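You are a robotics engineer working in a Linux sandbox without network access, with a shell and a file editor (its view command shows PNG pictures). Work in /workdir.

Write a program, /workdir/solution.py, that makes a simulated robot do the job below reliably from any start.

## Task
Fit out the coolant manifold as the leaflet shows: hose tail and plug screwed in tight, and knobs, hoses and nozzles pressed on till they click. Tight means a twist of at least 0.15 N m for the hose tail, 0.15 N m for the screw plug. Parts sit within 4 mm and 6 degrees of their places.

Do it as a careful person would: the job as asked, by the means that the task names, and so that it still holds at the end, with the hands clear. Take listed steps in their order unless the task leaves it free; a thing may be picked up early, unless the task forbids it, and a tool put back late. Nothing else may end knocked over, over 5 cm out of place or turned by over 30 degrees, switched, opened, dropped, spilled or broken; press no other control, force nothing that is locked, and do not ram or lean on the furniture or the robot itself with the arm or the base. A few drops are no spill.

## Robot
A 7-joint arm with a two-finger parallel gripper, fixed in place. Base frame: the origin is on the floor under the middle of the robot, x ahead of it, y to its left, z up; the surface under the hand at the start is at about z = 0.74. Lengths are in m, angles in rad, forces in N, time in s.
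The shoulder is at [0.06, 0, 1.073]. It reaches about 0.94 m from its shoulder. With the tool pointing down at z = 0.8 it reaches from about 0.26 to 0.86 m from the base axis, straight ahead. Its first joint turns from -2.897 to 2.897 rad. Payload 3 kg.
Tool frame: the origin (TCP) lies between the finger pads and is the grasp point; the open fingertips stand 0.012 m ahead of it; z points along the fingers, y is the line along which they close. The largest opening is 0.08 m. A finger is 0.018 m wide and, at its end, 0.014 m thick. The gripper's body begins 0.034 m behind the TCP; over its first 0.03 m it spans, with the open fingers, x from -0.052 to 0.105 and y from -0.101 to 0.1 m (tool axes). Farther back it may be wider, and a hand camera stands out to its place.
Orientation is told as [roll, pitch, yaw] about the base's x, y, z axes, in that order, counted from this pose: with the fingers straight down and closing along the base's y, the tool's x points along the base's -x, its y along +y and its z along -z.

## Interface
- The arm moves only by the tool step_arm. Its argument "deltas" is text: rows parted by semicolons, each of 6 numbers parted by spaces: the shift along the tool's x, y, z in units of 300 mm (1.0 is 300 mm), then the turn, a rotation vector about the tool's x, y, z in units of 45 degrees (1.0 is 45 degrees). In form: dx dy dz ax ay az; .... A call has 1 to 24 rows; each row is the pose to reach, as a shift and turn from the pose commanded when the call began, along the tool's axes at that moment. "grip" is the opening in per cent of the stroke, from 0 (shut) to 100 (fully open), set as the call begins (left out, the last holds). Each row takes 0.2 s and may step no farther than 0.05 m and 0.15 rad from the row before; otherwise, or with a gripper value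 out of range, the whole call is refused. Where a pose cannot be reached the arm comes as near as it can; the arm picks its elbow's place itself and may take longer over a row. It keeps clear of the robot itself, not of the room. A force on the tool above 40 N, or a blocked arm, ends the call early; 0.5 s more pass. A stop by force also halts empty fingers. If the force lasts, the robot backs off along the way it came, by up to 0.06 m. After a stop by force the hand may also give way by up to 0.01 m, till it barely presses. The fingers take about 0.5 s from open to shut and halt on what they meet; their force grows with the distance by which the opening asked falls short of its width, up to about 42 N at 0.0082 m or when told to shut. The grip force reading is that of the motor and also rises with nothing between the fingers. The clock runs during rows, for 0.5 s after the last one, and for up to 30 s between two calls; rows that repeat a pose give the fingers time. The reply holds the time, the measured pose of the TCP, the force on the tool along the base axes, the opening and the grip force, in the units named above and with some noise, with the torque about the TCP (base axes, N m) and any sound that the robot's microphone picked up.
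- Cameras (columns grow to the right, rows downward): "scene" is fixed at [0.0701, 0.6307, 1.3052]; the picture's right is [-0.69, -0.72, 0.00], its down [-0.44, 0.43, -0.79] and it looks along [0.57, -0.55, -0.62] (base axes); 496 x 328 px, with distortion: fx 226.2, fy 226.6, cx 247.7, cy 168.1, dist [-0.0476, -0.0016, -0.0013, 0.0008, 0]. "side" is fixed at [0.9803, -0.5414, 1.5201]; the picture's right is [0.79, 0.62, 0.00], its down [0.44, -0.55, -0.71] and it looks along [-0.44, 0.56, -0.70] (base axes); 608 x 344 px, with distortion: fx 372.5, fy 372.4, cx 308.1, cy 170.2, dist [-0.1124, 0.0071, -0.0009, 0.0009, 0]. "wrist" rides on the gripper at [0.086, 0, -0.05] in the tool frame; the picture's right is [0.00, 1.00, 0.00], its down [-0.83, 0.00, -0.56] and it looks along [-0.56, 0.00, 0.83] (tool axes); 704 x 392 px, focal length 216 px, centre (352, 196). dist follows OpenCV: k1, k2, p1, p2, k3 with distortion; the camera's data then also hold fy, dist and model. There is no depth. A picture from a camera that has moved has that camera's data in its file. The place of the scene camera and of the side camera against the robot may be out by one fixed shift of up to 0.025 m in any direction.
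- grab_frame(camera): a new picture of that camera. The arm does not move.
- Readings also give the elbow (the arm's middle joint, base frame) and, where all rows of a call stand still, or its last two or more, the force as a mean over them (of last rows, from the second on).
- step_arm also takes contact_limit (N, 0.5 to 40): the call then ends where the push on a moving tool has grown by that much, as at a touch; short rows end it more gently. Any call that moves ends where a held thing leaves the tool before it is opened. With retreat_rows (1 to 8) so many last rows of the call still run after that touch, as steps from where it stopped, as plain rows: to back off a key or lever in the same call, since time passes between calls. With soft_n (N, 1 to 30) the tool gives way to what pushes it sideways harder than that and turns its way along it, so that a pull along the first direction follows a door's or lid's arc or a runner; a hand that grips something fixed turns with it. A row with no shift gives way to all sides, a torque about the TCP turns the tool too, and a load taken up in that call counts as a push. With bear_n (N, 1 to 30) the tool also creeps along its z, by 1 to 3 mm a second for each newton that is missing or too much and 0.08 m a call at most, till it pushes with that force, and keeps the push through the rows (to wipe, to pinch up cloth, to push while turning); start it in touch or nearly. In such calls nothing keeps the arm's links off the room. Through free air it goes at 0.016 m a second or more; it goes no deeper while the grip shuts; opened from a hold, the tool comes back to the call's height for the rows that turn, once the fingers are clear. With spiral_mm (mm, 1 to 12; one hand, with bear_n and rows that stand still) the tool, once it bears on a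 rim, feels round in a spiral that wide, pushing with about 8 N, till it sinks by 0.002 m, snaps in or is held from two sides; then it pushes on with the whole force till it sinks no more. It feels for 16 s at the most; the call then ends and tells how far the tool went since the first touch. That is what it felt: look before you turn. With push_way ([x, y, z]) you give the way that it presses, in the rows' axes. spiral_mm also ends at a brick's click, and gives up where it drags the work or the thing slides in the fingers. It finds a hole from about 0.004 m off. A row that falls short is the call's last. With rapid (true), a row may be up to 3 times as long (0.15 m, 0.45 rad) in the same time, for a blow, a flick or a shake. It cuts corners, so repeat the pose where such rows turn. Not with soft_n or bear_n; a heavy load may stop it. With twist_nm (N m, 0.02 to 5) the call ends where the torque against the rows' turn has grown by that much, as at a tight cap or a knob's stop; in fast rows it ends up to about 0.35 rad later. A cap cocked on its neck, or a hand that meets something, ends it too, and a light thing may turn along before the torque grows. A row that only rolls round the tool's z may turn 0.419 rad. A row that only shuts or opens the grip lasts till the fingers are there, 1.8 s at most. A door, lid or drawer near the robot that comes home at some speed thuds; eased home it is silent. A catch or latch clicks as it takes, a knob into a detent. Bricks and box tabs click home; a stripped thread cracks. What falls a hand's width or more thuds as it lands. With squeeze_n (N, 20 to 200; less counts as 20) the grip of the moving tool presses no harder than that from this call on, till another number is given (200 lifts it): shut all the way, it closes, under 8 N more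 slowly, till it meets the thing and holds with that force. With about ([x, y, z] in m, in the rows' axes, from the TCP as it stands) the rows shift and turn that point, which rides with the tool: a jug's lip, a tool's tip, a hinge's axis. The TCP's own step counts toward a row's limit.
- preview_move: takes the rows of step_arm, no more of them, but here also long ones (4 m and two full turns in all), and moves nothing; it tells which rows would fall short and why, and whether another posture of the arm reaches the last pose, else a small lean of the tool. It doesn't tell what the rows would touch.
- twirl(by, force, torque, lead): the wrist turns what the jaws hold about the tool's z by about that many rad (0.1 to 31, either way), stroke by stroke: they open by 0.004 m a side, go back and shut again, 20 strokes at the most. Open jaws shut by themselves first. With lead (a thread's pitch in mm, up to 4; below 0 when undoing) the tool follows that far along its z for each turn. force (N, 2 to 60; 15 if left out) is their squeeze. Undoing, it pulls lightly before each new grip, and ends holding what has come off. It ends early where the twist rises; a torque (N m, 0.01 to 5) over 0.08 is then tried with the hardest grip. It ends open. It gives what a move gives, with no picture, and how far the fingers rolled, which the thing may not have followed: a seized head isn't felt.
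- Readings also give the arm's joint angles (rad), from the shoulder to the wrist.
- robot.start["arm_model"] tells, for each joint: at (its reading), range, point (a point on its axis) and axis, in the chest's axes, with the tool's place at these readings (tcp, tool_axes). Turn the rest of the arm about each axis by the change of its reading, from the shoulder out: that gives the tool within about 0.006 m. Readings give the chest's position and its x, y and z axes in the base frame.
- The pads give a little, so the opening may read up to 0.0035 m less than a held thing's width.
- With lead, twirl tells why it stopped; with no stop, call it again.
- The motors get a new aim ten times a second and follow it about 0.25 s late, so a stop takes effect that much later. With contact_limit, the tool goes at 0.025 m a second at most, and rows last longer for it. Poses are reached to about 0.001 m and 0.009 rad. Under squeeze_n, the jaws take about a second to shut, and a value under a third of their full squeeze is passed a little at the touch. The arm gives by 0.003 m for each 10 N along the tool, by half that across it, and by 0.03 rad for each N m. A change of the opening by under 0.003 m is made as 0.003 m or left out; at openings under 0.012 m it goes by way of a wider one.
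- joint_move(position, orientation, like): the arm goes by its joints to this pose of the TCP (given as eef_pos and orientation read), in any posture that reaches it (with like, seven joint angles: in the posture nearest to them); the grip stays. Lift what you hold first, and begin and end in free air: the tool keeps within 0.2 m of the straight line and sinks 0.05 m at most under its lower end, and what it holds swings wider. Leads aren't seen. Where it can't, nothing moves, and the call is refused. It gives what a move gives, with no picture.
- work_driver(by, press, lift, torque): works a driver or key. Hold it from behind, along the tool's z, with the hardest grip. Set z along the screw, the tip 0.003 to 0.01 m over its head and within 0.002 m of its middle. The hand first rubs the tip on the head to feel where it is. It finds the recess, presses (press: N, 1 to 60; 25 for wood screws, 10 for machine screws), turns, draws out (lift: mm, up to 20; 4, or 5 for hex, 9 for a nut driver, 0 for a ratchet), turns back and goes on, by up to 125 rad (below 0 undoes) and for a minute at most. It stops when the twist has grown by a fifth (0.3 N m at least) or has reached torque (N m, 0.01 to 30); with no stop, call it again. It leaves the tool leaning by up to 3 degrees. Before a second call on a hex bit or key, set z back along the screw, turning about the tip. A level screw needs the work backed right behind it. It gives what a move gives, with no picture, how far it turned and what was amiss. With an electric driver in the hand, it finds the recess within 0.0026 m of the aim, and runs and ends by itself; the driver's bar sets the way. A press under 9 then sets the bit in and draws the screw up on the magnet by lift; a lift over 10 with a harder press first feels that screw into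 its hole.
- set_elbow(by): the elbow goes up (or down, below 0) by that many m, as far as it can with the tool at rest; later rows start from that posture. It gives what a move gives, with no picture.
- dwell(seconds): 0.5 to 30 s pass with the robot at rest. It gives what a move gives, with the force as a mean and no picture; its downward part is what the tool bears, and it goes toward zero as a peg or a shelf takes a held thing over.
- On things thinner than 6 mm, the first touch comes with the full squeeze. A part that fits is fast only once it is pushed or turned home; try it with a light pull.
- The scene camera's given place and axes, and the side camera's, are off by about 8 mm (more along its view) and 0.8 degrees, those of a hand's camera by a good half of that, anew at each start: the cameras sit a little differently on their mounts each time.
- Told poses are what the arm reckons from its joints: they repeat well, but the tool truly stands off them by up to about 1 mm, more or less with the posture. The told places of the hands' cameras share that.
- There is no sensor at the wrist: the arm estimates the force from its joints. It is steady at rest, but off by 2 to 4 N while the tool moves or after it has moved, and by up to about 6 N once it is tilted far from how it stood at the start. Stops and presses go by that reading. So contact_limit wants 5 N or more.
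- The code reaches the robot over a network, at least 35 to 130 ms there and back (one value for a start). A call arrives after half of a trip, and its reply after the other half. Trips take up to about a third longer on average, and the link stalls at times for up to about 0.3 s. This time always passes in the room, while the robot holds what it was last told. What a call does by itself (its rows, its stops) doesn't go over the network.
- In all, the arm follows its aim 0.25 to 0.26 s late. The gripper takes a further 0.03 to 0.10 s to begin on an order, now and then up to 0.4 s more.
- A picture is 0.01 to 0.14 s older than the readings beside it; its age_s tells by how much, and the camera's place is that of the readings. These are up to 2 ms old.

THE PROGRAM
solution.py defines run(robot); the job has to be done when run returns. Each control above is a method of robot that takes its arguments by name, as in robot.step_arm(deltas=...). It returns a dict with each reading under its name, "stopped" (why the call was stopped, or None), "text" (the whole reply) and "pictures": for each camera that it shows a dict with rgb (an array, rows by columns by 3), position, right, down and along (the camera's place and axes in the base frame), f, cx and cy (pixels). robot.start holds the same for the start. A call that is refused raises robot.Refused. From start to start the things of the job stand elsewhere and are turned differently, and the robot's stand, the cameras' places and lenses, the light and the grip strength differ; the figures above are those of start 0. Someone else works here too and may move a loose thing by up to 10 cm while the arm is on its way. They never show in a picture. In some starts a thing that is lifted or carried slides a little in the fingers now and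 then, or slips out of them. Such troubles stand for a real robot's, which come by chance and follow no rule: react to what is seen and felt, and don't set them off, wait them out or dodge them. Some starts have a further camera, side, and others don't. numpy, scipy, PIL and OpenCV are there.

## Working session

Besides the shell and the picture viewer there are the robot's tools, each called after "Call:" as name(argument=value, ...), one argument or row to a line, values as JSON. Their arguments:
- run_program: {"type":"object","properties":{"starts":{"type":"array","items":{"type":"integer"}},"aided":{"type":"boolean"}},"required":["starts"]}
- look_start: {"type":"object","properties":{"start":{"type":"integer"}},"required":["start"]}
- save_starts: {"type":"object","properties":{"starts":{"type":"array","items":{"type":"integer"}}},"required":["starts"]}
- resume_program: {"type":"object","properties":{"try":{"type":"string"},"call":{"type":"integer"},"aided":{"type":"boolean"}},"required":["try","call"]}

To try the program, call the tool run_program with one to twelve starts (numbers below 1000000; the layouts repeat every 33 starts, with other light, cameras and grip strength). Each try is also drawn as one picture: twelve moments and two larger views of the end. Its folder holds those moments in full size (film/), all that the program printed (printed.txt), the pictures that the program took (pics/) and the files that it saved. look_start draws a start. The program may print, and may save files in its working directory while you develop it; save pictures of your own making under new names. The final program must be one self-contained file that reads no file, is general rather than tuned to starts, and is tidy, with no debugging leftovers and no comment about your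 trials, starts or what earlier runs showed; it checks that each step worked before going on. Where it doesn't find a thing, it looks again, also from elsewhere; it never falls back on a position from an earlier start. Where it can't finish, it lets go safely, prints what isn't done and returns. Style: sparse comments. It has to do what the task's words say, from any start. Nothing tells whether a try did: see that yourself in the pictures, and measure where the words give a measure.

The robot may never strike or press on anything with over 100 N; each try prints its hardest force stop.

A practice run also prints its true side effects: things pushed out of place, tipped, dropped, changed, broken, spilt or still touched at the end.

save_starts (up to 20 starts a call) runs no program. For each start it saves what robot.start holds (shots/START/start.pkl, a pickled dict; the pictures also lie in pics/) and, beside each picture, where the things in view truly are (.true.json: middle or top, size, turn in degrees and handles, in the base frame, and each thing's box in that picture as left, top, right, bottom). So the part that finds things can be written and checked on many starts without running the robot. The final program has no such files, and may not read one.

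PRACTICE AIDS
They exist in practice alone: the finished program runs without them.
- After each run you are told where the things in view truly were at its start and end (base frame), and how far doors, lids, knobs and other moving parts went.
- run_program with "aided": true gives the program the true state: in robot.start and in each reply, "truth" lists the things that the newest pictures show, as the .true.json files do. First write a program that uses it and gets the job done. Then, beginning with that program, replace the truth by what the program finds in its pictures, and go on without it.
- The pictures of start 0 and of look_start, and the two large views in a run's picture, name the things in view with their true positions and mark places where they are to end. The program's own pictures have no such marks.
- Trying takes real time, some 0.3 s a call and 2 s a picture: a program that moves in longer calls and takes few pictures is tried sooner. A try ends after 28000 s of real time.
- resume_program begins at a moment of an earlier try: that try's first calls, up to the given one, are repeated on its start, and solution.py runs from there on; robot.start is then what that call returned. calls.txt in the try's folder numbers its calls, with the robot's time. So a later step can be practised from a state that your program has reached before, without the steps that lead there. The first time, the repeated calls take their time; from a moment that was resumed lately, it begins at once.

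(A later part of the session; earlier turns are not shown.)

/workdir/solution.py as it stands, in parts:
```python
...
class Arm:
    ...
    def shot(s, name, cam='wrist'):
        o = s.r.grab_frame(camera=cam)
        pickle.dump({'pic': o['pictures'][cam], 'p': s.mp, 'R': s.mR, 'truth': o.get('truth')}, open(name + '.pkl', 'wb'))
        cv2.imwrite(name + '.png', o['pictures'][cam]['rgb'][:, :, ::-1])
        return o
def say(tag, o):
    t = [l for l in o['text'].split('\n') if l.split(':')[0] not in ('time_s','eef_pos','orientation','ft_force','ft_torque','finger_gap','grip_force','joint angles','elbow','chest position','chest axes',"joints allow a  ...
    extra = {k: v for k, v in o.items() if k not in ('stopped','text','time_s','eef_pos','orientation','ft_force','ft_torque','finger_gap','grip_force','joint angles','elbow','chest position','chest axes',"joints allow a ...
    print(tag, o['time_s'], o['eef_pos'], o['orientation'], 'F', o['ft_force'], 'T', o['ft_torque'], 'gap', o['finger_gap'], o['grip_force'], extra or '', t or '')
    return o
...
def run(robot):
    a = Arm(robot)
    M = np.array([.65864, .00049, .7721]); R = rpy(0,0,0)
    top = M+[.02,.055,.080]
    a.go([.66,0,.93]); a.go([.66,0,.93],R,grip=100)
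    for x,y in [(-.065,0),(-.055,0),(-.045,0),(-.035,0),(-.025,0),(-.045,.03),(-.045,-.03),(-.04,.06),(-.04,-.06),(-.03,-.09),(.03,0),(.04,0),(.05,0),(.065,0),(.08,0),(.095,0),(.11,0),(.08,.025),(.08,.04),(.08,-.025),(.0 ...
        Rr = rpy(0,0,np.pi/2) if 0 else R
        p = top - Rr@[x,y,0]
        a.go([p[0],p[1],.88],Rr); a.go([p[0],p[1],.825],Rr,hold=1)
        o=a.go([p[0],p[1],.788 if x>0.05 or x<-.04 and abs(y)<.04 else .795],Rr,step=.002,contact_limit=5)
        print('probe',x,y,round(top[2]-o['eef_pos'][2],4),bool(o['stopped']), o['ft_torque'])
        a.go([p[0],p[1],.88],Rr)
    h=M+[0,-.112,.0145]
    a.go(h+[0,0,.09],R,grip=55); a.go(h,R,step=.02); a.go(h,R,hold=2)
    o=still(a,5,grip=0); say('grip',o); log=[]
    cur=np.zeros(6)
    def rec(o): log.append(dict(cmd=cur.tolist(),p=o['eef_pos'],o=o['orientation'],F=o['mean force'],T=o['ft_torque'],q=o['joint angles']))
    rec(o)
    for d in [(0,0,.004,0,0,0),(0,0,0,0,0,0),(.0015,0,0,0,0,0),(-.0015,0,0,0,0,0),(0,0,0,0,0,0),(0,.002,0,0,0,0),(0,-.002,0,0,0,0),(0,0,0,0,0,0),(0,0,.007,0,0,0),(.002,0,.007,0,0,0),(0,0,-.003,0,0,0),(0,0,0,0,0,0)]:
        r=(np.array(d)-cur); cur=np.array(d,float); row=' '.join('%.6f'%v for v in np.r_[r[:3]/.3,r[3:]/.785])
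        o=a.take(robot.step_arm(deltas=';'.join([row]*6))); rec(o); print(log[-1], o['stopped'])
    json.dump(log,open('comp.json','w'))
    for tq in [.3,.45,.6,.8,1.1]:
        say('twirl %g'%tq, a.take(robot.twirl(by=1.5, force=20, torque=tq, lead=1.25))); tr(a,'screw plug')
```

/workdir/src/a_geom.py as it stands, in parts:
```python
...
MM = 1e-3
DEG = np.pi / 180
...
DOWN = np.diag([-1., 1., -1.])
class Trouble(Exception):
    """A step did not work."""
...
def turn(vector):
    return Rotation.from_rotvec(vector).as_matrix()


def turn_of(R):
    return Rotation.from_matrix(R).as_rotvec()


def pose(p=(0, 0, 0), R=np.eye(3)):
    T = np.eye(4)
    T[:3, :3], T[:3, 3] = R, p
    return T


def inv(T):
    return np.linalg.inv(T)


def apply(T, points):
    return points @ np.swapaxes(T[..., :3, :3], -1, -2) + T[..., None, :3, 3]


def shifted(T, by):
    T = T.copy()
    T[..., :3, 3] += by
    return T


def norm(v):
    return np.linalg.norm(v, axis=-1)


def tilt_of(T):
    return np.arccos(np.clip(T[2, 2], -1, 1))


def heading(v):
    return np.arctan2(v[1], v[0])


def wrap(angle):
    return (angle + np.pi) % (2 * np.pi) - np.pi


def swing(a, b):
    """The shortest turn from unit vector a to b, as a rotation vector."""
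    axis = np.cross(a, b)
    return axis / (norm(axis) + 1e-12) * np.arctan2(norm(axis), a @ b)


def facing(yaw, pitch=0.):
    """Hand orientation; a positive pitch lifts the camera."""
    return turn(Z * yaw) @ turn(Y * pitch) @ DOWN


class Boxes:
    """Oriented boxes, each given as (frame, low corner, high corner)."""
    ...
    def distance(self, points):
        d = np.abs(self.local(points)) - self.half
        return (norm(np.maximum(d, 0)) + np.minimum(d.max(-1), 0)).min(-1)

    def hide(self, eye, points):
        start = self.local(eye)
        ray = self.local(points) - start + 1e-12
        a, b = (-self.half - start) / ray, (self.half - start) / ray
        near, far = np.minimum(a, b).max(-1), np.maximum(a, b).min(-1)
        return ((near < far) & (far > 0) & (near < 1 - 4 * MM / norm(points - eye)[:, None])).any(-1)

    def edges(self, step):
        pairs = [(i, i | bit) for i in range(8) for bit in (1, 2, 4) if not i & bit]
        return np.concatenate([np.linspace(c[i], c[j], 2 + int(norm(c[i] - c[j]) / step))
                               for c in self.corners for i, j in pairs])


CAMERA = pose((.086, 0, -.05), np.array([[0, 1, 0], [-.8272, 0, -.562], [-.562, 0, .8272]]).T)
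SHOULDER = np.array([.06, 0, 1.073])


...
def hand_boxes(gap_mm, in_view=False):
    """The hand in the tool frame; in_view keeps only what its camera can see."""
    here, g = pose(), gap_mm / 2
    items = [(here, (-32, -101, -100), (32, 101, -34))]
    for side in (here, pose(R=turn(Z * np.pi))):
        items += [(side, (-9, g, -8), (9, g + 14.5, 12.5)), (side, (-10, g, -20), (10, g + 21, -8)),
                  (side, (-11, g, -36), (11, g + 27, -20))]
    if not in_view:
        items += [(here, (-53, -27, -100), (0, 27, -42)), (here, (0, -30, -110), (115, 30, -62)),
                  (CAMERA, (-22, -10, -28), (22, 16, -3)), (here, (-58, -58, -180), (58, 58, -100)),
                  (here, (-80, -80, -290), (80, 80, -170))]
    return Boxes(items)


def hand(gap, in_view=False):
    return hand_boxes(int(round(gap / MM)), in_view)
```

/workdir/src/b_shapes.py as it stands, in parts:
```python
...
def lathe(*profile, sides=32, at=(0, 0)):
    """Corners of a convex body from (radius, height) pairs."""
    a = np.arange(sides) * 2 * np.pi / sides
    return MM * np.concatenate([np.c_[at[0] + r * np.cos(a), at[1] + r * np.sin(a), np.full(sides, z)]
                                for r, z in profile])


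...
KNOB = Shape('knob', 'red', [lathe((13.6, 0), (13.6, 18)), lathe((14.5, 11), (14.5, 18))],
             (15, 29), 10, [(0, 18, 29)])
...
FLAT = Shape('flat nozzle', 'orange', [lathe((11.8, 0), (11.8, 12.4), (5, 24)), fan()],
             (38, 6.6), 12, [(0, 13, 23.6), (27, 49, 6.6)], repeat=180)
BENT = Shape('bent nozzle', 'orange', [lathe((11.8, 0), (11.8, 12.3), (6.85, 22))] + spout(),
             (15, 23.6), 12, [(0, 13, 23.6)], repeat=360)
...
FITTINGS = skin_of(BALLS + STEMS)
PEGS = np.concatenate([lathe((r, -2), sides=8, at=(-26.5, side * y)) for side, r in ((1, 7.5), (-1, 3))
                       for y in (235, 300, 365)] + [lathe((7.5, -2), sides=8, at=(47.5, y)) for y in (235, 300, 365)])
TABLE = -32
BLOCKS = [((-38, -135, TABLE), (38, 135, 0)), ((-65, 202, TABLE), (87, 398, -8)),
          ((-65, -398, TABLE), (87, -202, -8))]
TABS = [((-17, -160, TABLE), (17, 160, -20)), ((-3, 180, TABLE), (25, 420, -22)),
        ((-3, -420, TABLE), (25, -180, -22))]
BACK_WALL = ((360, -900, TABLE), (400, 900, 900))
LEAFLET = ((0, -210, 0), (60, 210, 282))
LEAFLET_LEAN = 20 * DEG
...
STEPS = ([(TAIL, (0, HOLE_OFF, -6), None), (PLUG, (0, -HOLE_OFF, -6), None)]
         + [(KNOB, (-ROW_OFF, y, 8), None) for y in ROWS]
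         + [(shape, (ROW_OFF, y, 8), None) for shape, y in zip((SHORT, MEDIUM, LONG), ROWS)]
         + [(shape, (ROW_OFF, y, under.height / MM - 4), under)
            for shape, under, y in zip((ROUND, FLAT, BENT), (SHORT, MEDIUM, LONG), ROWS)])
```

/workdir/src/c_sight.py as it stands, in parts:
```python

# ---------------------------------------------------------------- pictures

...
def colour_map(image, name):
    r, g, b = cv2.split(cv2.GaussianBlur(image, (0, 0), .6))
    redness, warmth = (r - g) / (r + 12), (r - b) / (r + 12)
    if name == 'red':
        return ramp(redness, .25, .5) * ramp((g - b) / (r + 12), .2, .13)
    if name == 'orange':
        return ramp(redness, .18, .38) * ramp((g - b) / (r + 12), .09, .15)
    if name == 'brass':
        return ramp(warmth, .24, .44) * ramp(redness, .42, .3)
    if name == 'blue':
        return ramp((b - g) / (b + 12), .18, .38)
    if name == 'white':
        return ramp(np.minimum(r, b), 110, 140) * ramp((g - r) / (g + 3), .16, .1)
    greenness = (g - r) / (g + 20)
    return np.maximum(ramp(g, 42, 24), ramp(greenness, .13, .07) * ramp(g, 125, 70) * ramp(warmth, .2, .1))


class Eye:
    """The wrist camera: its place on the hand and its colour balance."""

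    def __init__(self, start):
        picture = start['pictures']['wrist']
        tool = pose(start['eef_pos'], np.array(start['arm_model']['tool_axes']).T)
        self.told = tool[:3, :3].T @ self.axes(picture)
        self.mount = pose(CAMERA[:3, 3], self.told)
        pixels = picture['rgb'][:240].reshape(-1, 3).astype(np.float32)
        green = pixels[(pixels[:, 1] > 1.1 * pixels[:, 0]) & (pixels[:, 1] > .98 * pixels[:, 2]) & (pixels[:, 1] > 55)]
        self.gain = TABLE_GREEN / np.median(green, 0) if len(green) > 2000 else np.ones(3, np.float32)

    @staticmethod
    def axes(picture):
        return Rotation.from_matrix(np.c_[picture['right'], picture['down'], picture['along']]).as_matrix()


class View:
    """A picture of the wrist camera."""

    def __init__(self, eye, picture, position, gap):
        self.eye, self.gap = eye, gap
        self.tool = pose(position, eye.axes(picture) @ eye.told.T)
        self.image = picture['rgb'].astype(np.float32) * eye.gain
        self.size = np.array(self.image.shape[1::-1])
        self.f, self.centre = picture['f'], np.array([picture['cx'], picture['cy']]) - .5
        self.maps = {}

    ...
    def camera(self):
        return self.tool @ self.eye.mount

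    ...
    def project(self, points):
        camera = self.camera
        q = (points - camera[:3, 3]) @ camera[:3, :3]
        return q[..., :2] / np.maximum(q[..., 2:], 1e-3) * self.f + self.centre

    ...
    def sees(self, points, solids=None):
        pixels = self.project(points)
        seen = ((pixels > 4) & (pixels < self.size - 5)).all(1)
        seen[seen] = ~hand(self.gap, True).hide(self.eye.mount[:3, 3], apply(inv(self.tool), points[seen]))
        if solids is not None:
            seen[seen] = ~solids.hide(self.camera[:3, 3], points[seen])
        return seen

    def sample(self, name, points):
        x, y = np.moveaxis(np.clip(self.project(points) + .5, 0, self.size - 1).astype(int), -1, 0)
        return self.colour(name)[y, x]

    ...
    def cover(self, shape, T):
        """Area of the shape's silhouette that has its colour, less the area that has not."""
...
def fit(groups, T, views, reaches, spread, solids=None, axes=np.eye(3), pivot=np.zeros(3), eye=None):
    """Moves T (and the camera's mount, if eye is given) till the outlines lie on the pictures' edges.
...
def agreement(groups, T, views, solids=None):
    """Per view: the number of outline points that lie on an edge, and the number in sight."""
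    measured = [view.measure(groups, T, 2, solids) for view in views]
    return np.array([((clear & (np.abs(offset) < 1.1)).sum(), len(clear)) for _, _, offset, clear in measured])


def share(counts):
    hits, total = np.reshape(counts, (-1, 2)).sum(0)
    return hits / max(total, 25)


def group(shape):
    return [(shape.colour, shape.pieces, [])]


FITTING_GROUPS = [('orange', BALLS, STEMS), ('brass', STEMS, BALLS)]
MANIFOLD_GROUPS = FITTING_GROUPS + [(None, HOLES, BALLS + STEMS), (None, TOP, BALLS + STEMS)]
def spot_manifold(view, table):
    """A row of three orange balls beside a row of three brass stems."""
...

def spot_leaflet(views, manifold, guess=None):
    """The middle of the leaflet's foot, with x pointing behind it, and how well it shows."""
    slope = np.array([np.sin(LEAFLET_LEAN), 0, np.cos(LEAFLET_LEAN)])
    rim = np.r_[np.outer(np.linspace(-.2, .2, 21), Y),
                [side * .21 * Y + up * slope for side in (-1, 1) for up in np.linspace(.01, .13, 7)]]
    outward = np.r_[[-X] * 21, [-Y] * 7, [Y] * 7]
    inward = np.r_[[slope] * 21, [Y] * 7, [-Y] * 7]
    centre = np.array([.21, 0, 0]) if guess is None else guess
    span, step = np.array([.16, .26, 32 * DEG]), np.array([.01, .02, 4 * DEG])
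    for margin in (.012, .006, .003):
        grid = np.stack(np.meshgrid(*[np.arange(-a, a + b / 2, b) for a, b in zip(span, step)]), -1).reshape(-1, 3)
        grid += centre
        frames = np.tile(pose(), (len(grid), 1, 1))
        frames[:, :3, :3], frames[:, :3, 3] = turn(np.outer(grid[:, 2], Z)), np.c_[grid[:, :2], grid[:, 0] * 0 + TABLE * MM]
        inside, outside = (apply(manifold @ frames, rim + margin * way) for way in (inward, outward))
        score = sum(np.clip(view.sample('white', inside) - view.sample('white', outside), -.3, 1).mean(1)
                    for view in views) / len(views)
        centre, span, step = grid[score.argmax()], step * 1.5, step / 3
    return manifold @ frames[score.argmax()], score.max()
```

```bash
cd /workdir/src
python3 - <<'E'
import re
s=open('a_geom.py').read()
s=s.replace("""        return (norm(np.maximum(d, 0)) + np.minimum(d.max(-1), 0)).min(-1)
""","""        return norm(np.maximum(d, 0)) + np.minimum(d.max(-1), 0)
""")
s=s.replace("""    items = [(here, (-32, -101, -100), (32, 101, -34))]
    for side""","""    items = []
    for side""").replace("""    if not in_view:
        items += [(here, (-53""","""    items.append((here, (-32, -101, -100), (32, 101, -34)))
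    if not in_view:
        items += [(here, (-53""").replace('''"""The hand in the tool frame; in_view keeps only what its camera can see."""''','''"""The hand in the tool frame, fingers first; in_view keeps only what its camera can see."""''')
s=s.replace("""CAMERA = pose((.086, 0, -.05), np.array([[0, 1, 0], [-.8272, 0, -.562], [-.562, 0, .8272]]).T)
SHOULDER = np.array([.06, 0, 1.073])
""","""CAMERA = pose((.086, 0, -.05), turn(-34.2 * DEG * Y) @ turn(90 * DEG * Z))
FINGER_BOXES = 6
FULL_GAP = .08
""")
open('a_geom.py','w').write(s)
s=open('c_sight.py').read()
a=s.index("        picture = start['pictures']['wrist']"); b=s.index("        pixels = picture['rgb'][:240]")
s=s[:a]+"        self.mount = CAMERA.copy()\n"+s[b:].replace("picture['rgb'][:240]","start['pictures']['wrist']['rgb'][:240]")
a=s.index("    @staticmethod\n    def axes"); b=s.index("class View:")
s=s[:a].rstrip()+"\n\n\n"+s[b:]
s=s.replace("""        self.tool = pose(position, eye.axes(picture) @ eye.told.T)
""","""        axes = Rotation.from_matrix(np.c_[picture['right'], picture['down'], picture['along']]).as_matrix()
        self.tool = pose(position, axes @ CAMERA[:3, :3].T)
""")
open('c_sight.py','w').write(s)
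E
cat > d_bench.py <<'E'


# ---------------------------------------------------------------- the bench

class Thing:
    def __init__(self, shape, T):
        self.shape, self.T, self.seated = shape, T, False

    @property
    def skin(self):
        return apply(self.T, self.shape.skin)

    @property
    def middle(self):
        return apply(self.T, self.shape.middle)[0]


def resting(shape, direction):
    """Orientations in which the shape can stand or lie, in families."""
    yaws = np.arange(0, shape.repeat - .01, 20 * DEG) if shape.repeat else [0]
    families = [[turn(Z * yaw) for yaw in yaws]]
    if shape.height < .02:
        families.append([turn(X * np.pi)])
    rolls = np.arange(0, shape.repeat - .01, 45 * DEG if shape.keyed else 30 * DEG) if shape.repeat else [0]
    for side in (direction, direction + np.pi):
        families.append([turn(Z * (side + yaw)) @ turn(Y * shape.lying) @ turn(Z * roll)
                         for yaw in np.arange(-4, 4) * np.pi / 8 for roll in rolls])
    return families


class Bench:
    """What is known of the manifold, its trays, the leaflet and the parts."""

    def __init__(self, frame):
        self.frame, self.things = frame, []
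        self.leaflet = frame @ pose((.06, 0, TABLE * MM))

    @property
    def table(self):
        return self.frame[2, 3] + TABLE * MM

    def at(self, x, y, height=0.):
        return apply(self.frame, np.array([x, y, TABLE * MM + height]))[0]

    def solids(self):
        return Boxes([(self.frame, *box) for box in BLOCKS + TABS]
                     + [(self.leaflet @ pose(R=turn(Y * LEAFLET_LEAN)), *LEAFLET)])

    def support(self, points):
        """Height of the surface under points."""
        local = apply(inv(self.frame), points)[:, :2] / MM
        level = np.full(len(local), float(TABLE))
        for low, high in BLOCKS:
            level[((local > low[:2]) & (local < high[:2])).all(1)] = high[2]
        return self.frame[2, 3] + level * MM

    def obstacles(self, without=None):
        return Obstacles(self, [thing for thing in self.things if thing is not without])

    def lost(self, view):
        """The loose things whose places the view shows empty."""
        gone, solids = [], self.solids()
        for thing in self.things:
            core = thing.middle + .6 * (thing.skin - thing.middle)
            if thing.seated or norm(thing.middle - view.camera[:3, 3]) > .35 or view.sees(core, solids).mean() < .8:
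                continue
            colours = [view.sample(name, core) for name in {other.shape.colour for other in self.things}]
            if np.max(colours, 0).mean() < .4:
                gone.append(thing)
        return gone

    def refine(self, shape, T, views, reaches=(4, 3, 2, 2)):
        """The pose that fits the views best, and how many outline points agree with it."""
        solids = self.solids()
        T = fit(group(shape), T, views, reaches, [.006, .006, .004, .15, .15, .3], solids, pivot=shape.middle)
        upright = Z * np.sign(T[2, 2])
        lean = swing(T[:3, 2], upright)
        if norm(lean) < min(8 * DEG, .002 / shape.height):
            middle = apply(T, shape.middle)[0]
            T = pose(middle, turn(lean)) @ pose(-middle) @ T
            T = fit(group(shape), T, views, (2, 2), [.004, .004, .004, 1e-5, 1e-5, .2], solids, pivot=shape.middle)
        return T, agreement(group(shape), T, views, solids)

    def identify(self, shapes, spots, direction, views, known=()):
        """The shape and pose that best explain the views around some spots."""
        guesses = list(known)
        for shape in shapes:
            for family in resting(shape, direction):
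                poses = []
                for spot, R in product(spots, family):
                    foot = spot - R @ shape.middle
                    foot[2] = self.support(spot[None])[0] - (shape.hull @ R[2]).min()
                    poses.append(pose(foot, R))
                guesses.append((shape, max(poses, key=lambda T: sum(view.cover(shape, T) for view in views[:3]))))
        best, most = None, 0
        for shape, T in guesses:
            T, counts = self.refine(shape, T, views, (8, 6, 4, 3, 2, 2))
            scale = [norm(T[:3, 3] - view.camera[:3, 3]) for view in views]
            score = np.dot(1.4 * counts[:, 0] - .4 * counts[:, 1], scale)
            sunk = self.table - apply(T, shape.hull)[:, 2].min()
            score *= (share(counts) > .5) * (sunk < .0035)
            if shape is KNOB and abs(T[2, 2]) > .9:
                score *= 1 if self.shows_bore(T, views) == (T[2, 2] < 0) else .5
            if score > most:
                best, most = Thing(shape, T), score
        return best, most

    @staticmethod
    def shows_bore(T, views):
        top = apply(T, np.array([0, 0, KNOB.height * (T[2, 2] > 0)]))
        ring = top + lathe((9, 0), sides=8)

        def red(view, points):
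            x, y = np.clip(view.project(points) + .5, 0, view.size - 1).astype(int).T
            return np.median(view.image[y, x, 0])

        return np.median([red(view, top + lathe((2, 0), sides=8)) / (red(view, ring) + 1) for view in views]) < .8

    def best_views(self, spot, views, count=4):
        solids = self.solids()
        near = [view for view in views if view.sees(spot + lathe((9, 0), (9, 8), sides=4), solids).mean() > .7]
        return sorted(near, key=lambda view: norm(view.camera[:3, 3] - spot))[:count]

    def find(self, shapes, views):
        """Looks for the shapes all over the bench; a shape may be named more than once."""
        cell = 4 * MM
        x, y = np.meshgrid(np.arange(-.36, .34, cell), np.arange(-.64, .64, cell))
        grid = apply(self.frame, np.c_[x.ravel(), y.ravel(), np.zeros(x.size)])
        grid[:, 2] = self.support(grid) + 8 * MM
        behind = apply(inv(self.leaflet), grid)
        taken = np.concatenate([apply(self.frame, FITTINGS)] + [thing.skin for thing in self.things if thing.seated])
        free = (behind[:, 0] < 0) | (np.abs(behind[:, 1]) > .215)
        free &= cKDTree(taken[:, :2]).query(grid[:, :2], distance_upper_bound=4 * MM)[0] > 1
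        solids = self.solids()
        distances = [norm(grid - view.camera[:3, 3]) for view in views]
        weights = np.array([view.sees(grid, solids) * (d < .6) / d ** 2 for view, d in zip(views, distances)])
        free &= (weights > 0).sum(0) > 1
        found = []
        for colour in sorted({shape.colour for shape in shapes}):
            kinds = sorted({shape for shape in shapes if shape.colour == colour}, key=lambda shape: shape.name)
            votes = (weights * [view.sample(colour, grid) for view in views]).sum(0) / (weights.sum(0) + 1e-9)
            votes = ((votes > .55) & free).reshape(x.shape).astype(np.uint8)
            for _ in range(14):
                density = cv2.GaussianBlur(votes.astype(np.float32), (0, 0), 1.8) * votes
                if density.max() < .4:
                    break
                labels = cv2.connectedComponents(votes)[1].ravel()
                peak = grid[density.argmax()]
                patch = labels == labels[density.argmax()]
                if patch.sum() < 600:
                    centre = grid[patch].mean(0)
                    direction = heading(np.linalg.svd(grid[patch, :2] - centre[:2], full_matrices=False)[2][0])
                    near = self.best_views(peak, views)
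                    spots = [centre, peak] if norm(centre - peak) > cell else [centre]
                    thing, score = self.identify(kinds, spots, direction, near) if len(near) > 1 else (None, 0)
                    if thing:
                        found.append((score, thing))
                        patch = cKDTree(thing.skin[:, :2]).query(grid[:, :2], distance_upper_bound=.009)[0] < 1
                        patch |= norm(grid - peak) < .008
                votes[patch.reshape(x.shape)] = 0
        wanted, things = list(shapes), []
        for _, thing in sorted(found, key=lambda entry: -entry[0]):
            if thing.shape in wanted and all(norm(thing.middle - other.middle) > .012 for other in things):
                wanted.remove(thing.shape)
                things.append(thing)
        return things


class Obstacles:
    """The bench as it stands, for checking poses of the hand."""

    def __init__(self, bench, things):
        self.table, self.solids = bench.table, bench.solids()
        self.wall = inv(bench.frame)
        self.parts = np.concatenate([apply(bench.frame, np.r_[FITTINGS, PEGS])] + [thing.skin for thing in things])
        self.points = np.r_[self.parts, self.solids.edges(.008)]
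        self.tree = cKDTree(self.parts)

    def height_over(self, points):
        """Distance of points from the table, the solids and the back wall."""
        return np.min([self.solids.distance(points).min(-1), points[..., 2] - self.table,
                       BACK_WALL - (points @ self.wall[0, :3] + self.wall[0, 3])], axis=0)

    def room(self, poses, gap):
        """For each pose: room under the fingertips, beside the fingers and around the hand's body."""
        boxes = hand(gap)
        corners = self.height_over(apply(poses, boxes.corners.reshape(-1, 3)))
        room = np.c_[corners[:, :8 * FINGER_BOXES].min(1), np.full(len(poses), .05), corners[:, 8 * FINGER_BOXES:].min(1)]
        for k, T in enumerate(poses):
            local = (self.points - T[:3, 3]) @ T[:3, :3]
            local = local[(np.abs(local - (.02, 0, -.14)) < (.125, .13, .18)).all(1)]
            if len(local):
                distance = boxes.distance(local)
                room[k, 1:] = np.minimum(room[k, 1:], (distance[:, :FINGER_BOXES].min(), distance[:, FINGER_BOXES:].min()))
        return room

    def clearance(self, poses, gap, load=None):
        least = self.room(poses, gap).min()
        if load is not None:
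            points = apply(poses, load)
            least = min(least, self.height_over(points).min(), self.tree.query(points, distance_upper_bound=.03)[0].min())
        return least

    def blocks_sight(self, eye, target):
        line = np.linspace(target + (eye - target) * .03 / norm(eye - target), eye, 30)
        return self.solids.hide(eye, target[None])[0] or self.tree.query(line)[0].min() < .01
E
sed -i 's/^BACK_WALL = .*/BACK_WALL = .35/' b_shapes.py
cat > e_arm.py <<'E'


# ---------------------------------------------------------------- the arm

def lean_and_yaw(T):
    lean = swing(-Z, T[:3, 2])
    return lean, heading(turn(-lean) @ -T[:3, 0])


def unwound(T, q):
    """The hand's yaw, counted on the side of the wrist's dead zone that posture q is on."""
    rough = q[0] + q[2] - q[6]
    return rough + wrap(lean_and_yaw(T)[1] - rough)


def leg(a, b, yaw_a, yaw_b, step=.03):
    """Poses from a (left out) to b, a row apart."""
    lean_a, lean_b = lean_and_yaw(a)[0], lean_and_yaw(b)[0]
    count = max(norm(b[:3, 3] - a[:3, 3]) / step, (abs(yaw_b - yaw_a) + norm(lean_b - lean_a)) / .12)
    return np.array([pose(a[:3, 3] + t * (b[:3, 3] - a[:3, 3]),
                          turn(lean_a + t * (lean_b - lean_a)) @ facing(yaw_a + t * (yaw_b - yaw_a)))
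                     for t in np.linspace(0, 1, int(count) + 2)[1:]])


class Arm:
    """The robot's calls, its latest readings and its reach."""

    def __init__(self, robot):
        self.robot, start = robot, robot.start
        model = start['arm_model']
        chest = pose(start['chest position'], np.array(start['chest axes']).T)
        self.pivots = apply(chest, np.array(model['point']))
        self.axes = np.array(model['axis']) @ chest[:3, :3].T
        self.axes /= norm(self.axes)[:, None]
        self.spins = np.cross(np.eye(3), self.axes[:, None])
        self.tool = chest @ pose(model['tcp'], np.array(model['tool_axes']).T)
        self.at = np.array(model['at'])
        self.low, self.high = np.array(model['range']).T + [[.08], [-.08]]
        self.low[3] = .62
        self.clicks = 0
        self.read(start)

    def read(self, reply):
        self.T = pose(reply['eef_pos'], Rotation.from_euler('xyz', reply['orientation']).as_matrix() @ DOWN)
        self.q = np.array(reply['joint angles'])
        self.force = np.array(reply.get('mean force', reply['ft_force']))
        self.torque = np.array(reply['ft_torque'])
        self.gap = reply['finger_gap']
        self.stopped = reply['stopped']
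        self.clicks += any(word in str(reply.get('heard')) for word in ('snap', 'click'))
        return reply

    @property
    def yaw(self):
        return unwound(self.T, self.q)

    def forward(self, q):
        R, p, axes, pivots = np.eye(3), np.zeros(3), [], []
        for axis, pivot, K, angle in zip(self.axes, self.pivots, self.spins, q - self.at):
            axes.append(R @ axis)
            pivots.append(R @ pivot + p)
            R = R @ (np.eye(3) + np.sin(angle) * K + (1 - np.cos(angle)) * K @ K)
            p = pivots[-1] - R @ pivot
        T = pose(p, R) @ self.tool
        return T, np.c_[np.cross(axes, T[:3, 3] - pivots), .3 * np.array(axes)].T

    def posture(self, T, q=None):
        """Joint angles that reach T well inside their ranges, or None."""
        if norm(T[:3, 3] - .21 * T[:3, 2] - self.pivots[1]) > .81:
            return None
        if q is None:
            azimuth = heading(T[:3, 3] - self.pivots[0])
            roll = wrap(lean_and_yaw(T)[1] - azimuth - np.pi / 4) + np.pi / 4
            q = np.array([azimuth, .4, 0, 2, 0, .7, -roll])
        for _ in range(25):
            q = np.clip(q, self.low, self.high)
            now, J = self.forward(q)
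            error = np.r_[T[:3, 3] - now[:3, 3], .3 * turn_of(T[:3, :3] @ now[:3, :3].T)]
            if norm(error) < 5e-4:
                return q
            inverse = J.T @ np.linalg.inv(J @ J.T + 1e-4 * np.eye(6))
            step = inverse @ error - .2 * q[2] * (np.eye(7) - inverse @ J)[2]
            q = q + step * min(1, .6 / np.abs(step).max())
        return None

    def can_follow(self, poses):
        q = self.q
        for T in poses[::-2][::-1]:
            q = self.posture(T, q)
            if q is None:
                return False
        return True

    def rows(self, steps, **options):
        """One call; steps are poses in the frame of the tool as last commanded."""
        table = np.c_[steps[:, :3, 3] / .3, turn_of(steps[:, :3, :3]) / (np.pi / 4)]
        deltas = '; '.join(' '.join(f'{value:.6f}' for value in row) for row in table)
        return self.read(self.robot.step_arm(deltas=deltas, **options))

    def follow(self, poses, **options):
        for part in np.array_split(poses, np.ceil(len(poses) / 23)):
            self.rows(inv(self.T) @ np.r_[part, part[-1:]], **options)
            if self.stopped:
                raise Trouble(f'the arm was stopped: {self.stopped}')
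            if self.off(part[-1]) > .015:
                raise Trouble('the arm fell short')

    def off(self, T, point=np.zeros(3)):
        return norm(apply(T, point) - apply(self.T, point))[0] + .06 * norm(turn_of(T[:3, :3] @ self.T[:3, :3].T))

    def move(self, T, step=.03, **options):
        """A straight move with less than half a turn."""
        yaw = self.yaw
        self.follow(leg(self.T, T, yaw, yaw + wrap(lean_and_yaw(T)[1] - yaw), step), **options)

    def settle(self, T, point=np.zeros(3)):
        """Corrects the pose till the given point of the tool frame is where T has it."""
        for _ in range(4):
            if self.off(T, point) < .5 * MM:
                break
            self.move(T)

    def nudge(self, shift=np.zeros(3), rotation=np.zeros(3), **options):
        """Adds to the commanded pose, in the base's axes, and feels the force at rest."""
        R = self.T[:3, :3]
        return self.rows(np.array([pose(shift @ R, turn(rotation @ R))] * 4), **options)

    def grip(self, gap):
        self.rows(np.array([pose()] * 5), grip=float(np.clip(100 * gap / FULL_GAP, 0, 100)))
E
cat > f_plan.py <<'E'


# ---------------------------------------------------------------- choosing grips

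PITCHES = np.arange(-90, 90.1, 2.5) * DEG
PITCHED = np.array([pose(R=facing(0, pitch)) for pitch in PITCHES])
SPINS = np.array([pose(R=turn(Z * yaw)) for yaw in np.arange(24) * 15 * DEG])
NEEDED_ROOM = np.array([1, 1, 2.5]) * MM


class Grip:
    """A way to take a thing: the hand's pose, the thing's pose in it, and the jaws' widths."""

    def __init__(self, T, held, width, opening):
        self.T, self.held, self.width, self.opening = T, held, width, opening


def comfort(room):
    """A merit for the three kinds of room; minus infinity where one is too small."""
    merit = np.minimum(room, (.003, .005, .015)) @ (2, 2, 1) / MM
    return np.where((room >= NEEDED_ROOM).all(-1), merit, -np.inf)


def approach_comfort(obstacles, poses, opening):
    merit = comfort(obstacles.room(poses, opening))
    for lift in (.015, .035):
        good = np.isfinite(merit)
        if good.any():
            merit[good] = np.minimum(merit[good], comfort(obstacles.room(shifted(poses[good], lift * Z), opening)))
    return merit


def clears_own_part(shape, G, width):
    return hand(width + 2 * MM).distance(apply(inv(G), shape.skin)).min() > 0


def reachable(arm, T):
    return arm.posture(T) is not None and arm.posture(shifted(T, .04 * Z)) is not None


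def fitting_grip(arm, obstacles, thing, seat):
    """A grip from above with which an upright thing can go on its seat, and its pose there."""
    shape, best, most = thing.shape, None, -np.inf
    if tilt_of(thing.T) > 5 * DEG:
        return None
    spins = SPINS[[6, 18]] if shape is FLAT else SPINS
    for pitch in np.array([0] if shape.screw else [0, -6, 6, -12, 12]) * DEG:
        if most > 27 - 30 * abs(pitch):
            break
        G = pose(shape.hold * Z, facing(0, pitch))
        picks, places = thing.T @ spins @ G, seat @ spins @ G
        at_seat = approach_comfort(obstacles, places, shape.width + .008)
        at_seat[[not (np.isfinite(merit) and reachable(arm, T)) for T, merit in zip(places, at_seat)]] = -np.inf
        for spare, cost in ((.013, 0), (.007, 4)):
            at_pick = approach_comfort(obstacles, picks, shape.width + spare)
            for i in np.nonzero(np.isfinite(at_pick))[0]:
                j = i if shape is BENT else at_seat.argmax()
                ahead = min(picks[i, :3, 3] @ -picks[i, :3, 0], 0) + min(places[j, :3, 3] @ -places[j, :3, 0], 0)
                merit = min(at_pick[i], at_seat[j]) + .1 * at_pick[i] + 3 * ahead - 30 * abs(pitch) - cost
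                if merit > most and clears_own_part(shape, spins[i] @ G, shape.width) and reachable(arm, picks[i]):
                    most = merit
                    best = Grip(picks[i], inv(spins[i] @ G), shape.width, shape.width + spare), seat @ spins[j] @ inv(spins[i])
    return best


@lru_cache(None)
def side_grips(shape):
    """Poses of the hand in the shape's frame that close along its y, with width and merit."""
    grips = []
    for low, high, width in shape.zones:
        zone = np.outer(np.linspace(low, high, 20), Z)
        for height, pitch in product(np.linspace(low + .004, high - .004, 3), np.arange(-180, 180, 5) * DEG):
            for x, z in product((-5, 0, 5), (0, 3, 6, 8.5)):
                G = pose(height * Z, facing(0, pitch)) @ pose((-x * MM, 0, -z * MM))
                line = apply(inv(G), zone) / MM
                length = ((np.abs(line[:, 0]) < 8) & (line[:, 2] > -6) & (line[:, 2] < 11)).mean() * (high - low) / MM
                if length > 6.5:
                    grips.append((G, width, min(length, 12) - .3 * abs(x) - .4 * max(z - 3, 0)))
    return tuple(map(np.array, zip(*grips)))


def all_grips(thing):
    """Poses of the hand in the thing's frame that close about level."""
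    shape, up = thing.shape, thing.T[2, :3]
    G, width, merit = side_grips(shape)
    if abs(up[2]) > .97:
        spins, costs = SPINS, np.zeros(len(SPINS))
    else:
        rolls = np.array([0, -8, 8, 180, 172, 188]) * DEG
        spins = np.array([pose(R=turn(Z * (heading(up) + roll))) for roll in rolls])
        costs = np.array([0, 5, 5, 0, 5, 5])
    grips = [(spins[:, None] @ G).reshape(-1, 4, 4), np.tile(width, len(spins)), (merit - costs[:, None]).ravel()]
    if abs(up[2]) < .3 and shape.height < .055:
        along = heading(thing.T[:3, 2])
        middle = apply(thing.T, shape.height / 2 * Z)[0]
        ends = [inv(thing.T) @ pose(middle, facing(along + side, pitch * DEG)) @ pose((0, 0, -back * MM))
                for side in (-np.pi / 2, np.pi / 2) for pitch in range(-35, 50, 5) for back in (3, 5, 7)]
        extra = [ends, np.full(len(ends), shape.height), np.zeros(len(ends))]
        grips = [np.concatenate(pair) for pair in zip(grips, extra)]
    return grips


def setting_down(shape, G, width, tilt_now):
    """For each grip the best pitch of the hand at which to put the shape on the table, and its merit."""
    up = np.einsum('kij,pj->kpi', G[:, :3, :3], PITCHED[:, 2, :3])
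    lowest = (up @ shape.hull.T).min(-1) - np.einsum('kpi,ki->kp', up, G[:, :3, 3])
    room = np.zeros(lowest.shape)
    for w in np.unique(width):
        corners = apply(PITCHED, hand(w + .008).corners.reshape(-1, 3))[..., 2].min(1)
        room[width == w] = corners - lowest[width == w]
    tilt = np.arccos(np.clip(up[..., 2], -1, 1))
    merit = np.full(tilt.shape, -np.inf)
    slack = min(11 * DEG, .0045 / shape.height)
    for rest, worth in ((np.pi, 0), (shape.lying, 60), (0, 120)):
        if rest < tilt_now + .5:
            near = np.abs(tilt - rest) < slack
            merit[near] = worth - 1.2 * np.abs(tilt - rest)[near] / DEG
    merit += 2 * np.minimum(room, .003) / MM - 3 * np.abs(PITCHES) - 40 * np.maximum(-PITCHES - 55 * DEG, 0)
    merit[(room < 1.2 * MM) | (np.abs(PITCHES) > 65 * DEG)] = -np.inf
    return PITCHES[merit.argmax(1)], merit.max(1)


def handling_grip(arm, obstacles, thing):
    """A grip that brings a thing nearest to standing upright, and the pitch to set it down at."""
    shape = thing.shape
    G, width, merit = all_grips(thing)
    poses = thing.T @ G
    good = poses[:, 2, 2] < -.5
    for w in np.unique(width):
        some = good & (width == w)
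        good[some] = apply(poses[some], hand(w + .007).corners.reshape(-1, 3))[..., 2].min(1) > obstacles.table + MM
    G, width, merit, poses = G[good], width[good], merit[good], poses[good]
    pitches, progress = setting_down(shape, G, width, tilt_of(thing.T))
    merit = merit + progress - 3 * np.arccos(-poses[:, 2, 2])
    best, most, reach = None, -np.inf, {}
    for k in np.argsort(-merit):
        if merit[k] + 31 <= most or not np.isfinite(merit[k]):
            break
        key = np.round(poses[k, :3, :3], 3).tobytes()
        for spare, cost in ((.013, 0), (.007, 4)):
            if reach.get(key) is False or merit[k] + comfort(obstacles.room(poses[[k]], width[k] + spare))[0] - cost <= most:
                continue
            if key not in reach:
                reach[key] = reachable(arm, poses[k])
            total = merit[k] + approach_comfort(obstacles, poses[[k]], width[k] + spare)[0] - cost
            if total > most and reach[key] and clears_own_part(shape, G[k], width[k]):
                best, most = (Grip(poses[k], inv(G[k]), width[k], width[k] + spare), pitches[k]), total
    return best
E
cat > g_job.py <<'E'


# ---------------------------------------------------------------- the job

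class Job:
    def __init__(self, robot):
        self.robot, self.arm, self.eye = robot, Arm(robot), Eye(robot.start)
        self.bench = None
        self.thing = self.grip = None
        self.todo = list(STEPS)

    # ---- getting about

    def look(self):
        picture = self.robot.grab_frame(camera='wrist')['pictures']['wrist']
        return View(self.eye, picture, self.arm.T[:3, 3], self.arm.gap)

    def route(self, goal, obstacles, margin):
        """Legs up, across and down to goal that keep the margin, or None."""
        arm, bench = self.arm, self.bench
        q = arm.posture(goal)
        if q is None:
            return None
        load = apply(self.grip.held, self.thing.shape.skin) if self.grip else None
        start, yaws = arm.T, (arm.yaw, unwound(goal, q))
        lowest = min(start[2, 3], goal[2, 3])
        for level, back in product(np.arange(lowest, bench.table + .42, .025), (None, .0, .08, .16)):
            a, b = (shifted(T, Z * max(level - T[2, 3], 0)) for T in (start, goal))
            stops = [(a, yaws[0]), (b, yaws[1])]
            if back is not None:
                if level < bench.table + .12:
                    continue
                for k, (T, yaw) in enumerate(list(stops)):
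                    inward = T[:3, 3] - back * bench.frame[:3, 0]
                    inward[:2] *= np.clip(norm(inward[:2]), .42, .72) / norm(inward[:2])
                    stops.insert(1 + k, (pose(inward, facing(yaw)), yaw))
            across = np.concatenate([leg(p, r, u, v) for (p, u), (r, v) in zip(stops, stops[1:])])
            checked = np.concatenate([[a]] + [leg(p, r, u, v, .012) for (p, u), (r, v) in zip(stops, stops[1:])])
            if obstacles.clearance(checked, arm.gap, load) < margin:
                continue
            legs = [leg(start, a, yaws[0], yaws[0]), across, leg(b, goal, yaws[1], yaws[1])]
            if arm.can_follow(np.concatenate(legs)):
                return [part for part, length in zip(legs, (a[2, 3] - start[2, 3], 1, b[2, 3] - goal[2, 3])) if length > MM]
        return None

    def travel(self, goal):
        obstacles = self.bench.obstacles(without=self.thing if self.grip else None)
        legs = self.route(goal, obstacles, .014) or self.route(goal, obstacles, .005)
        if not legs:
            raise Trouble('no free way there')
        for poses in legs:
            self.arm.follow(poses)

    def viewpoints(self, target, height, count, thing=None):
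        """Poses from which the camera sees target from well different sides."""
        obstacles, others = self.bench.obstacles(), self.bench.obstacles(without=thing)
        ahead = heading(self.bench.frame[:3, 0])
        options = []
        for yaw, pitch, rise in product(np.arange(-100, 181, 20) * DEG, np.array([-24, -12, 0, 14]) * DEG, (0, .03, .07)):
            R = facing(ahead + yaw, pitch)
            for back in (0, .05, .1):
                T = pose(target - (height + rise) * R[:, 2] - back * target / norm(target[:2]) * (1, 1, 0), R)
                options.append((T, abs(yaw) / 25 + abs(pitch) / 3 + 3 * rise + 3 * back))
        chosen, sides = [], []
        while options and len(chosen) < count:
            rays = np.array([apply(T, CAMERA[:3, 3])[0] - target for T, _ in options])
            rays /= norm(rays)[:, None]
            spread = np.arccos(np.clip(rays @ np.array(sides).T, -1, 1)).min(1) if sides else np.zeros(len(rays))
            for k in np.argsort([cost for _, cost in options] - np.minimum(spread, .9)):
                T = options[k][0]
                options[k] = None
                q = apply(inv(T @ CAMERA), target)[0]
                if (abs(q[0]) < q[2] and -.6 * q[2] < q[1] < .2 * q[2] and obstacles.clearance(T[None], FULL_GAP) > .018
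                        and not others.blocks_sight(apply(T, CAMERA[:3, 3])[0], target) and self.arm.posture(T) is not None):
                    chosen.append(T)
                    sides.append(rays[k])
                    break
            options = [option for option in options if option]
        return sorted(chosen, key=lambda T: abs(unwound(T, self.arm.posture(T)) - self.arm.yaw))

    def views_from(self, poses):
        views = []
        if self.arm.gap < FULL_GAP - .005:
            self.arm.grip(FULL_GAP)
        for T in poses:
            self.travel(T)
            views.append(self.look())
        return views

    # ---- finding things

    def find_manifold(self):
        start = self.robot.start
        table = .74
        view = View(self.eye, start['pictures']['wrist'], start['eef_pos'], start['finger_gap'])
        height = max(self.arm.T[2, 3], table + .3)
        for azimuth in np.array([0, 25, 50, 75, -25, -50, -75, 0]) * DEG:
            frame = spot_manifold(view, table)
            if frame is not None:
                return frame, view
            there = pose(turn(Z * azimuth) @ (.42, 0, height), facing(azimuth))
            self.arm.move(pose(self.arm.T[:3, 3] * (1, 1, 0) + height * Z, self.arm.T[:3, :3]), grip=100)
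            self.arm.move(there)
            view = self.look()
        raise Trouble('the manifold was not found')

    def place_leaflet(self, views):
        leaflet, score = spot_leaflet(views, self.bench.frame, self.bench.solids())
        if score > .3:
            self.bench.leaflet = leaflet

    def calibrate(self, views, reaches):
        """Fits the manifold's pose and the camera's mount together."""
        bench = self.bench
        views = [view for view in views if norm(view.camera[:3, 3] - bench.frame[:3, 3]) < .42]
        spread = [.01, .01, .01, 1e-5, 1e-5, .03]
        bench.frame = fit(FITTING_GROUPS, bench.frame, views, reaches, spread, eye=self.eye)
        bench.frame = fit(MANIFOLD_GROUPS, bench.frame, views, (2, 2, 2), spread, eye=self.eye)
        return share(agreement(FITTING_GROUPS, bench.frame, views))

    def survey_views(self, shift):
        spots = [(-.17, y, 1) for y in (-.3, 0, .3)] + [(.05, y, 2) for y in (.42, .21, 0, -.22, -.44)]
        views = []
        for x, y, count in spots:
            target = self.bench.at(x + shift, y + 2 * shift, .02)
            views += self.views_from(self.viewpoints(target, .2 + shift / 2, count))
        return views

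    def survey(self, views=None):
        """Finds all parts that are still loose, from more sides if need be."""
        bench = self.bench
        wanted = [shape for shape, _, _ in self.todo]
        views = views or self.survey_views(0)
        for shift in (.05, -.05, None):
            self.place_leaflet(views)
            loose = bench.find(wanted, views)
            bench.things = [thing for thing in bench.things if thing.seated] + loose
            if len(loose) == len(wanted) or shift is None:
                break
            views = views[-13:] + self.survey_views(shift)

    def set_up(self):
        arm = self.arm
        frame, view = self.find_manifold()
        self.bench = bench = Bench(frame)
        ahead = heading(frame[:3, 0])
        views = [view]
        arm.move(pose(arm.T[:3, 3] * (1, 1, 0) + max(arm.T[2, 3], bench.table + .28) * Z, arm.T[:3, :3]), grip=100)
        for side in (1, -1):
            arm.move(pose(bench.at(-.1, .1 * side, .25), facing(ahead - .3 * side)))
            views.append(self.look())
        self.calibrate(views, (12, 10, 8, 6, 4, 3))
        self.place_leaflet(views)
        views += self.survey_views(0)
        self.calibrate(views, (8, 6, 4, 3, 2))
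        self.survey(views)
        close = []
        for y, height in ((.06, .075), (-.06, .075), (0, .1)):
            close += self.views_from(self.viewpoints(bench.at(0, y, .04), height, 3))
        if self.calibrate(close + views, (6, 4, 3, 2, 2)) < .5:
            raise Trouble('the manifold does not show clearly')
        self.place_leaflet(views)
        for thing in bench.things:
            thing.T = bench.refine(thing.shape, thing.T, bench.best_views(thing.middle, views))[0]
E
python3 - <<'E'
s=open('c_sight.py').read()
s=s.replace("def spot_leaflet(views, manifold, guess=None):","def spot_leaflet(views, manifold):")
s=s.replace("    centre = np.array([.21, 0, 0]) if guess is None else guess\n    span, step = np.array([.16, .26, 32 * DEG]), np.array([.01, .02, 4 * DEG])","    centre, span, step = np.array([(.21, 0, 0), (.16, .26, 32 * DEG), (.01, .02, 4 * DEG)])")
s=s.replace("""        score = sum(np.clip(view.sample('white', inside) - view.sample('white', outside), -.3, 1).mean(1)
                    for view in views) / len(views)
""","""        score = sum(np.clip(view.sample('paper', inside) - view.sample('paper', outside), -.3, 1).mean(1)
                    for view in views) / len(views)
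""")
s=s.replace("if name == 'white':","if name == 'paper':")
open('c_sight.py','w').write(s)
s=open('g_job.py').read()
s=s.replace("""        leaflet, score = spot_leaflet(views, self.bench.frame, self.bench.solids())
        if score > .3:""","""        rim = np.array([self.bench.at(.16, y) for y in np.linspace(-.25, .25, 11)])
        views = sorted(views, key=lambda view: -view.sees(rim).sum())[:6]
        leaflet, score = spot_leaflet(views, self.bench.frame)
        if score > .3:""")
open('g_job.py','w').write(s)
E
cd /workdir
cat > dev/hook.py <<'E'


# ================= DEV HOOK =================
import pickle, time, json, traceback
np.set_printoptions(suppress=True, precision=4, linewidth=200)
LOG = dict(n=0, calls=0, truth={}, t0=time.time())
def dbg(*a): print('[%d]' % LOG['calls'], *a, flush=True)
class Spy:
    def __init__(s, robot): s._r = robot; s.start = robot.start; s.Refused = robot.Refused
    def __getattr__(s, name):
        f = getattr(s._r, name)
        def g(**kw):
            o = f(**kw); LOG['calls'] += 1
            if name == 'grab_frame': LOG['last'] = o
            if o.get('heard') or o.get('stopped'): dbg('   ~', name, 't', o.get('time_s'), o.get('heard'), str(o.get('stopped'))[:150])
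            return o
        return g
_look = Job.look
def look(self):
    v = _look(self); o = LOG['last']; p = dict(o['pictures']['wrist']); p.pop('rgb')
    st = dict(pic=p, position=self.arm.T[:3, 3].copy(), gap=self.arm.gap, truth=o.get('truth'), call=LOG['calls'], mount=self.eye.mount, gain=self.eye.gain,
              png=cv2.imencode('.png', o['pictures']['wrist']['rgb'])[1], q=self.arm.q)
    if self.bench: st.update(frame=self.bench.frame, leaflet=self.bench.leaflet, things=[(t.shape.name, t.T, t.seated) for t in self.bench.things])
    if self.grip: st.update(held=self.grip.held, name=self.thing.shape.name)
    pickle.dump(st, open('v%03d.pkl' % LOG['n'], 'wb')); v.n = LOG['n']; LOG['n'] += 1; v.truth = o.get('truth')
    if o.get('truth'):
        names = {t['name'] for t in o['truth']}
        for n in names: LOG['truth'][n] = [t for t in o['truth'] if t['name'] == n] + ([t for t in LOG['truth'].get(n, [])][:3] if n == 'tap knob' else [])
    return v
Job.look = look
TN = {'knob': 'tap knob', 'plug': 'screw plug'}
def versus(shape, T):
    c = apply(T, shape.middle)[0]; L = LOG['truth'].get(TN.get(shape.name, shape.name))
    s = '%s at %s tilt %.1f head %.0f' % (shape.name, c.round(4), tilt_of(T) / DEG, heading(T[:3, 2] if .3 < tilt_of(T) < 2.8 else T[:3, 0]) / DEG)
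    if L:
        t = min(L, key=lambda t: norm(c - t['centre']) + .002 * L.index(t)); s += ' | err %s tilt %s yaw %s' % (((c - t['centre']) / MM).round(1), t['tilt'], t['yaw'])
    return s
def wrap_method(cls, name, after=None, before=None):
    f = getattr(cls, name)
    def g(self, *a, **k):
        t = time.process_time()
        if before: before(self, *a, **k)
        r = f(self, *a, **k)
        if after: after(self, r, time.process_time() - t, *a, **k)
        return r
    setattr(cls, name, g)
def eyetxt(e): d = inv(CAMERA) @ e.mount; return 'eye %s %s' % ((d[:3, 3] / MM).round(1), (turn_of(d[:3, :3]) / DEG).round(2))
wrap_method(Job, 'calibrate', lambda s, r, t, *a: dbg('calib %.2f' % r, s.bench.frame[:3, 3], round(heading(s.bench.frame[:3, 0]) / DEG, 2), eyetxt(s.eye), 'cpu %.1f' % t))
def lf(s): L = inv(s.bench.frame) @ s.bench.leaflet; return '%s %.1f' % (L[:2, 3], heading(L[:3, 0]) / DEG)
wrap_method(Job, 'place_leaflet', lambda s, r, t, *a: dbg('leaflet', lf(s)))
wrap_method(Bench, 'find', lambda s, r, t, shapes, views: dbg('found %d of %d' % (len(r), len(shapes)), 'cpu %.1f' % t, 'views', [getattr(v, 'n', -1) for v in views][-1], 'missing', [x.name for x in shapes if x not in [q.shape for q in r]]))
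def setup_done(s, r, t):
    for th in s.bench.things: dbg('  ', versus(th.shape, th.T))
    pickle.dump(dict(mount=s.eye.mount, gain=s.eye.gain, frame=s.bench.frame, leaflet=s.bench.leaflet, things=[(t.shape.name, t.T, t.seated) for t in s.bench.things], model=s.robot.start['arm_model'], calls=LOG['calls'], q=s.arm.q), open('setup.pkl', 'wb'))
    dbg('setup cpu %.0f real %.0f' % (t, time.time() - LOG['t0']))
wrap_method(Job, 'set_up', setup_done)
E
cat > dev/build.py <<'E'
import glob,sys
s=''.join(open(f).read() for f in sorted(glob.glob('/workdir/src/[a-y]_*.py')))
for f in sys.argv[1:]: s+=open('/workdir/dev/'+f).read()
open('/workdir/solution.py','w').write(s); compile(s,'solution.py','exec'); print(len(s.splitlines()),'lines')
E
cat > dev/x_setup.py <<'E'
def run(robot):
    try: Job(Spy(robot)).set_up()
    except Exception: traceback.print_exc(file=__import__('sys').stdout)
E
python3 dev/build.py hook.py x_setup.py; python3 -c "
import sys; sys.path.insert(0,'dev')
from core import *
print(CAMERA)
d=pickle.load(open('shots/0/start.pkl','rb'))
class R: start=d
a=Arm(R); print(a.forward(a.q)[0]-a.T); t=time.time(); print(a.posture(pose((.6581,-.1116,.7861),facing(0))),time.time()-t)
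for r in (.82,.84,.85,.86): print(r,a.posture(pose((r,0,.8),facing(0))),a.posture(pose((r,0,.757),facing(0))))
print(a.posture(pose((.92,0,.757),facing(0,-.5))))
"
```

```text
1215 lines
[[ 0.     -0.8271 -0.5621  0.086 ]
 [ 1.      0.      0.      0.    ]
 [ 0.     -0.5621  0.8271 -0.05  ]
 [ 0.      0.      0.      1.    ]]
[[-0.      0.0015  0.0005 -0.0003]
 [ 0.0015  0.      0.0011 -0.0003]
 [-0.0005  0.0011 -0.     -0.0004]
 [ 0.      0.      0.      0.    ]]
[-0.1842  0.6277 -0.      1.9748 -0.      0.539  -0.1842] 0.0011997222900390625
0.82 [ 0.0002  1.0255  0.      1.1745 -0.0001  0.9414  0.0003] [ 0.0002  1.1131  0.      1.1299 -0.0001  0.8984  0.0003]
0.84 [ 0.0002  1.1251  0.      0.9885 -0.0001  1.0279  0.0003] [ 0.0002  1.2202  0.      0.9266 -0.0001  0.9946  0.0003]
0.85 [ 0.0002  1.1904  0.0001  0.8671 -0.0001  1.0839  0.0003] [ 0.0002  1.2949  0.0001  0.7864 -0.0001  1.06    0.0003]
0.86 [ 0.0002  1.2886  0.0001  0.6852 -0.0001  1.1676  0.0003] None
[ 0.0002  1.3552 -0.0001  0.8566 -0.0001  0.4297  0.0004]
```

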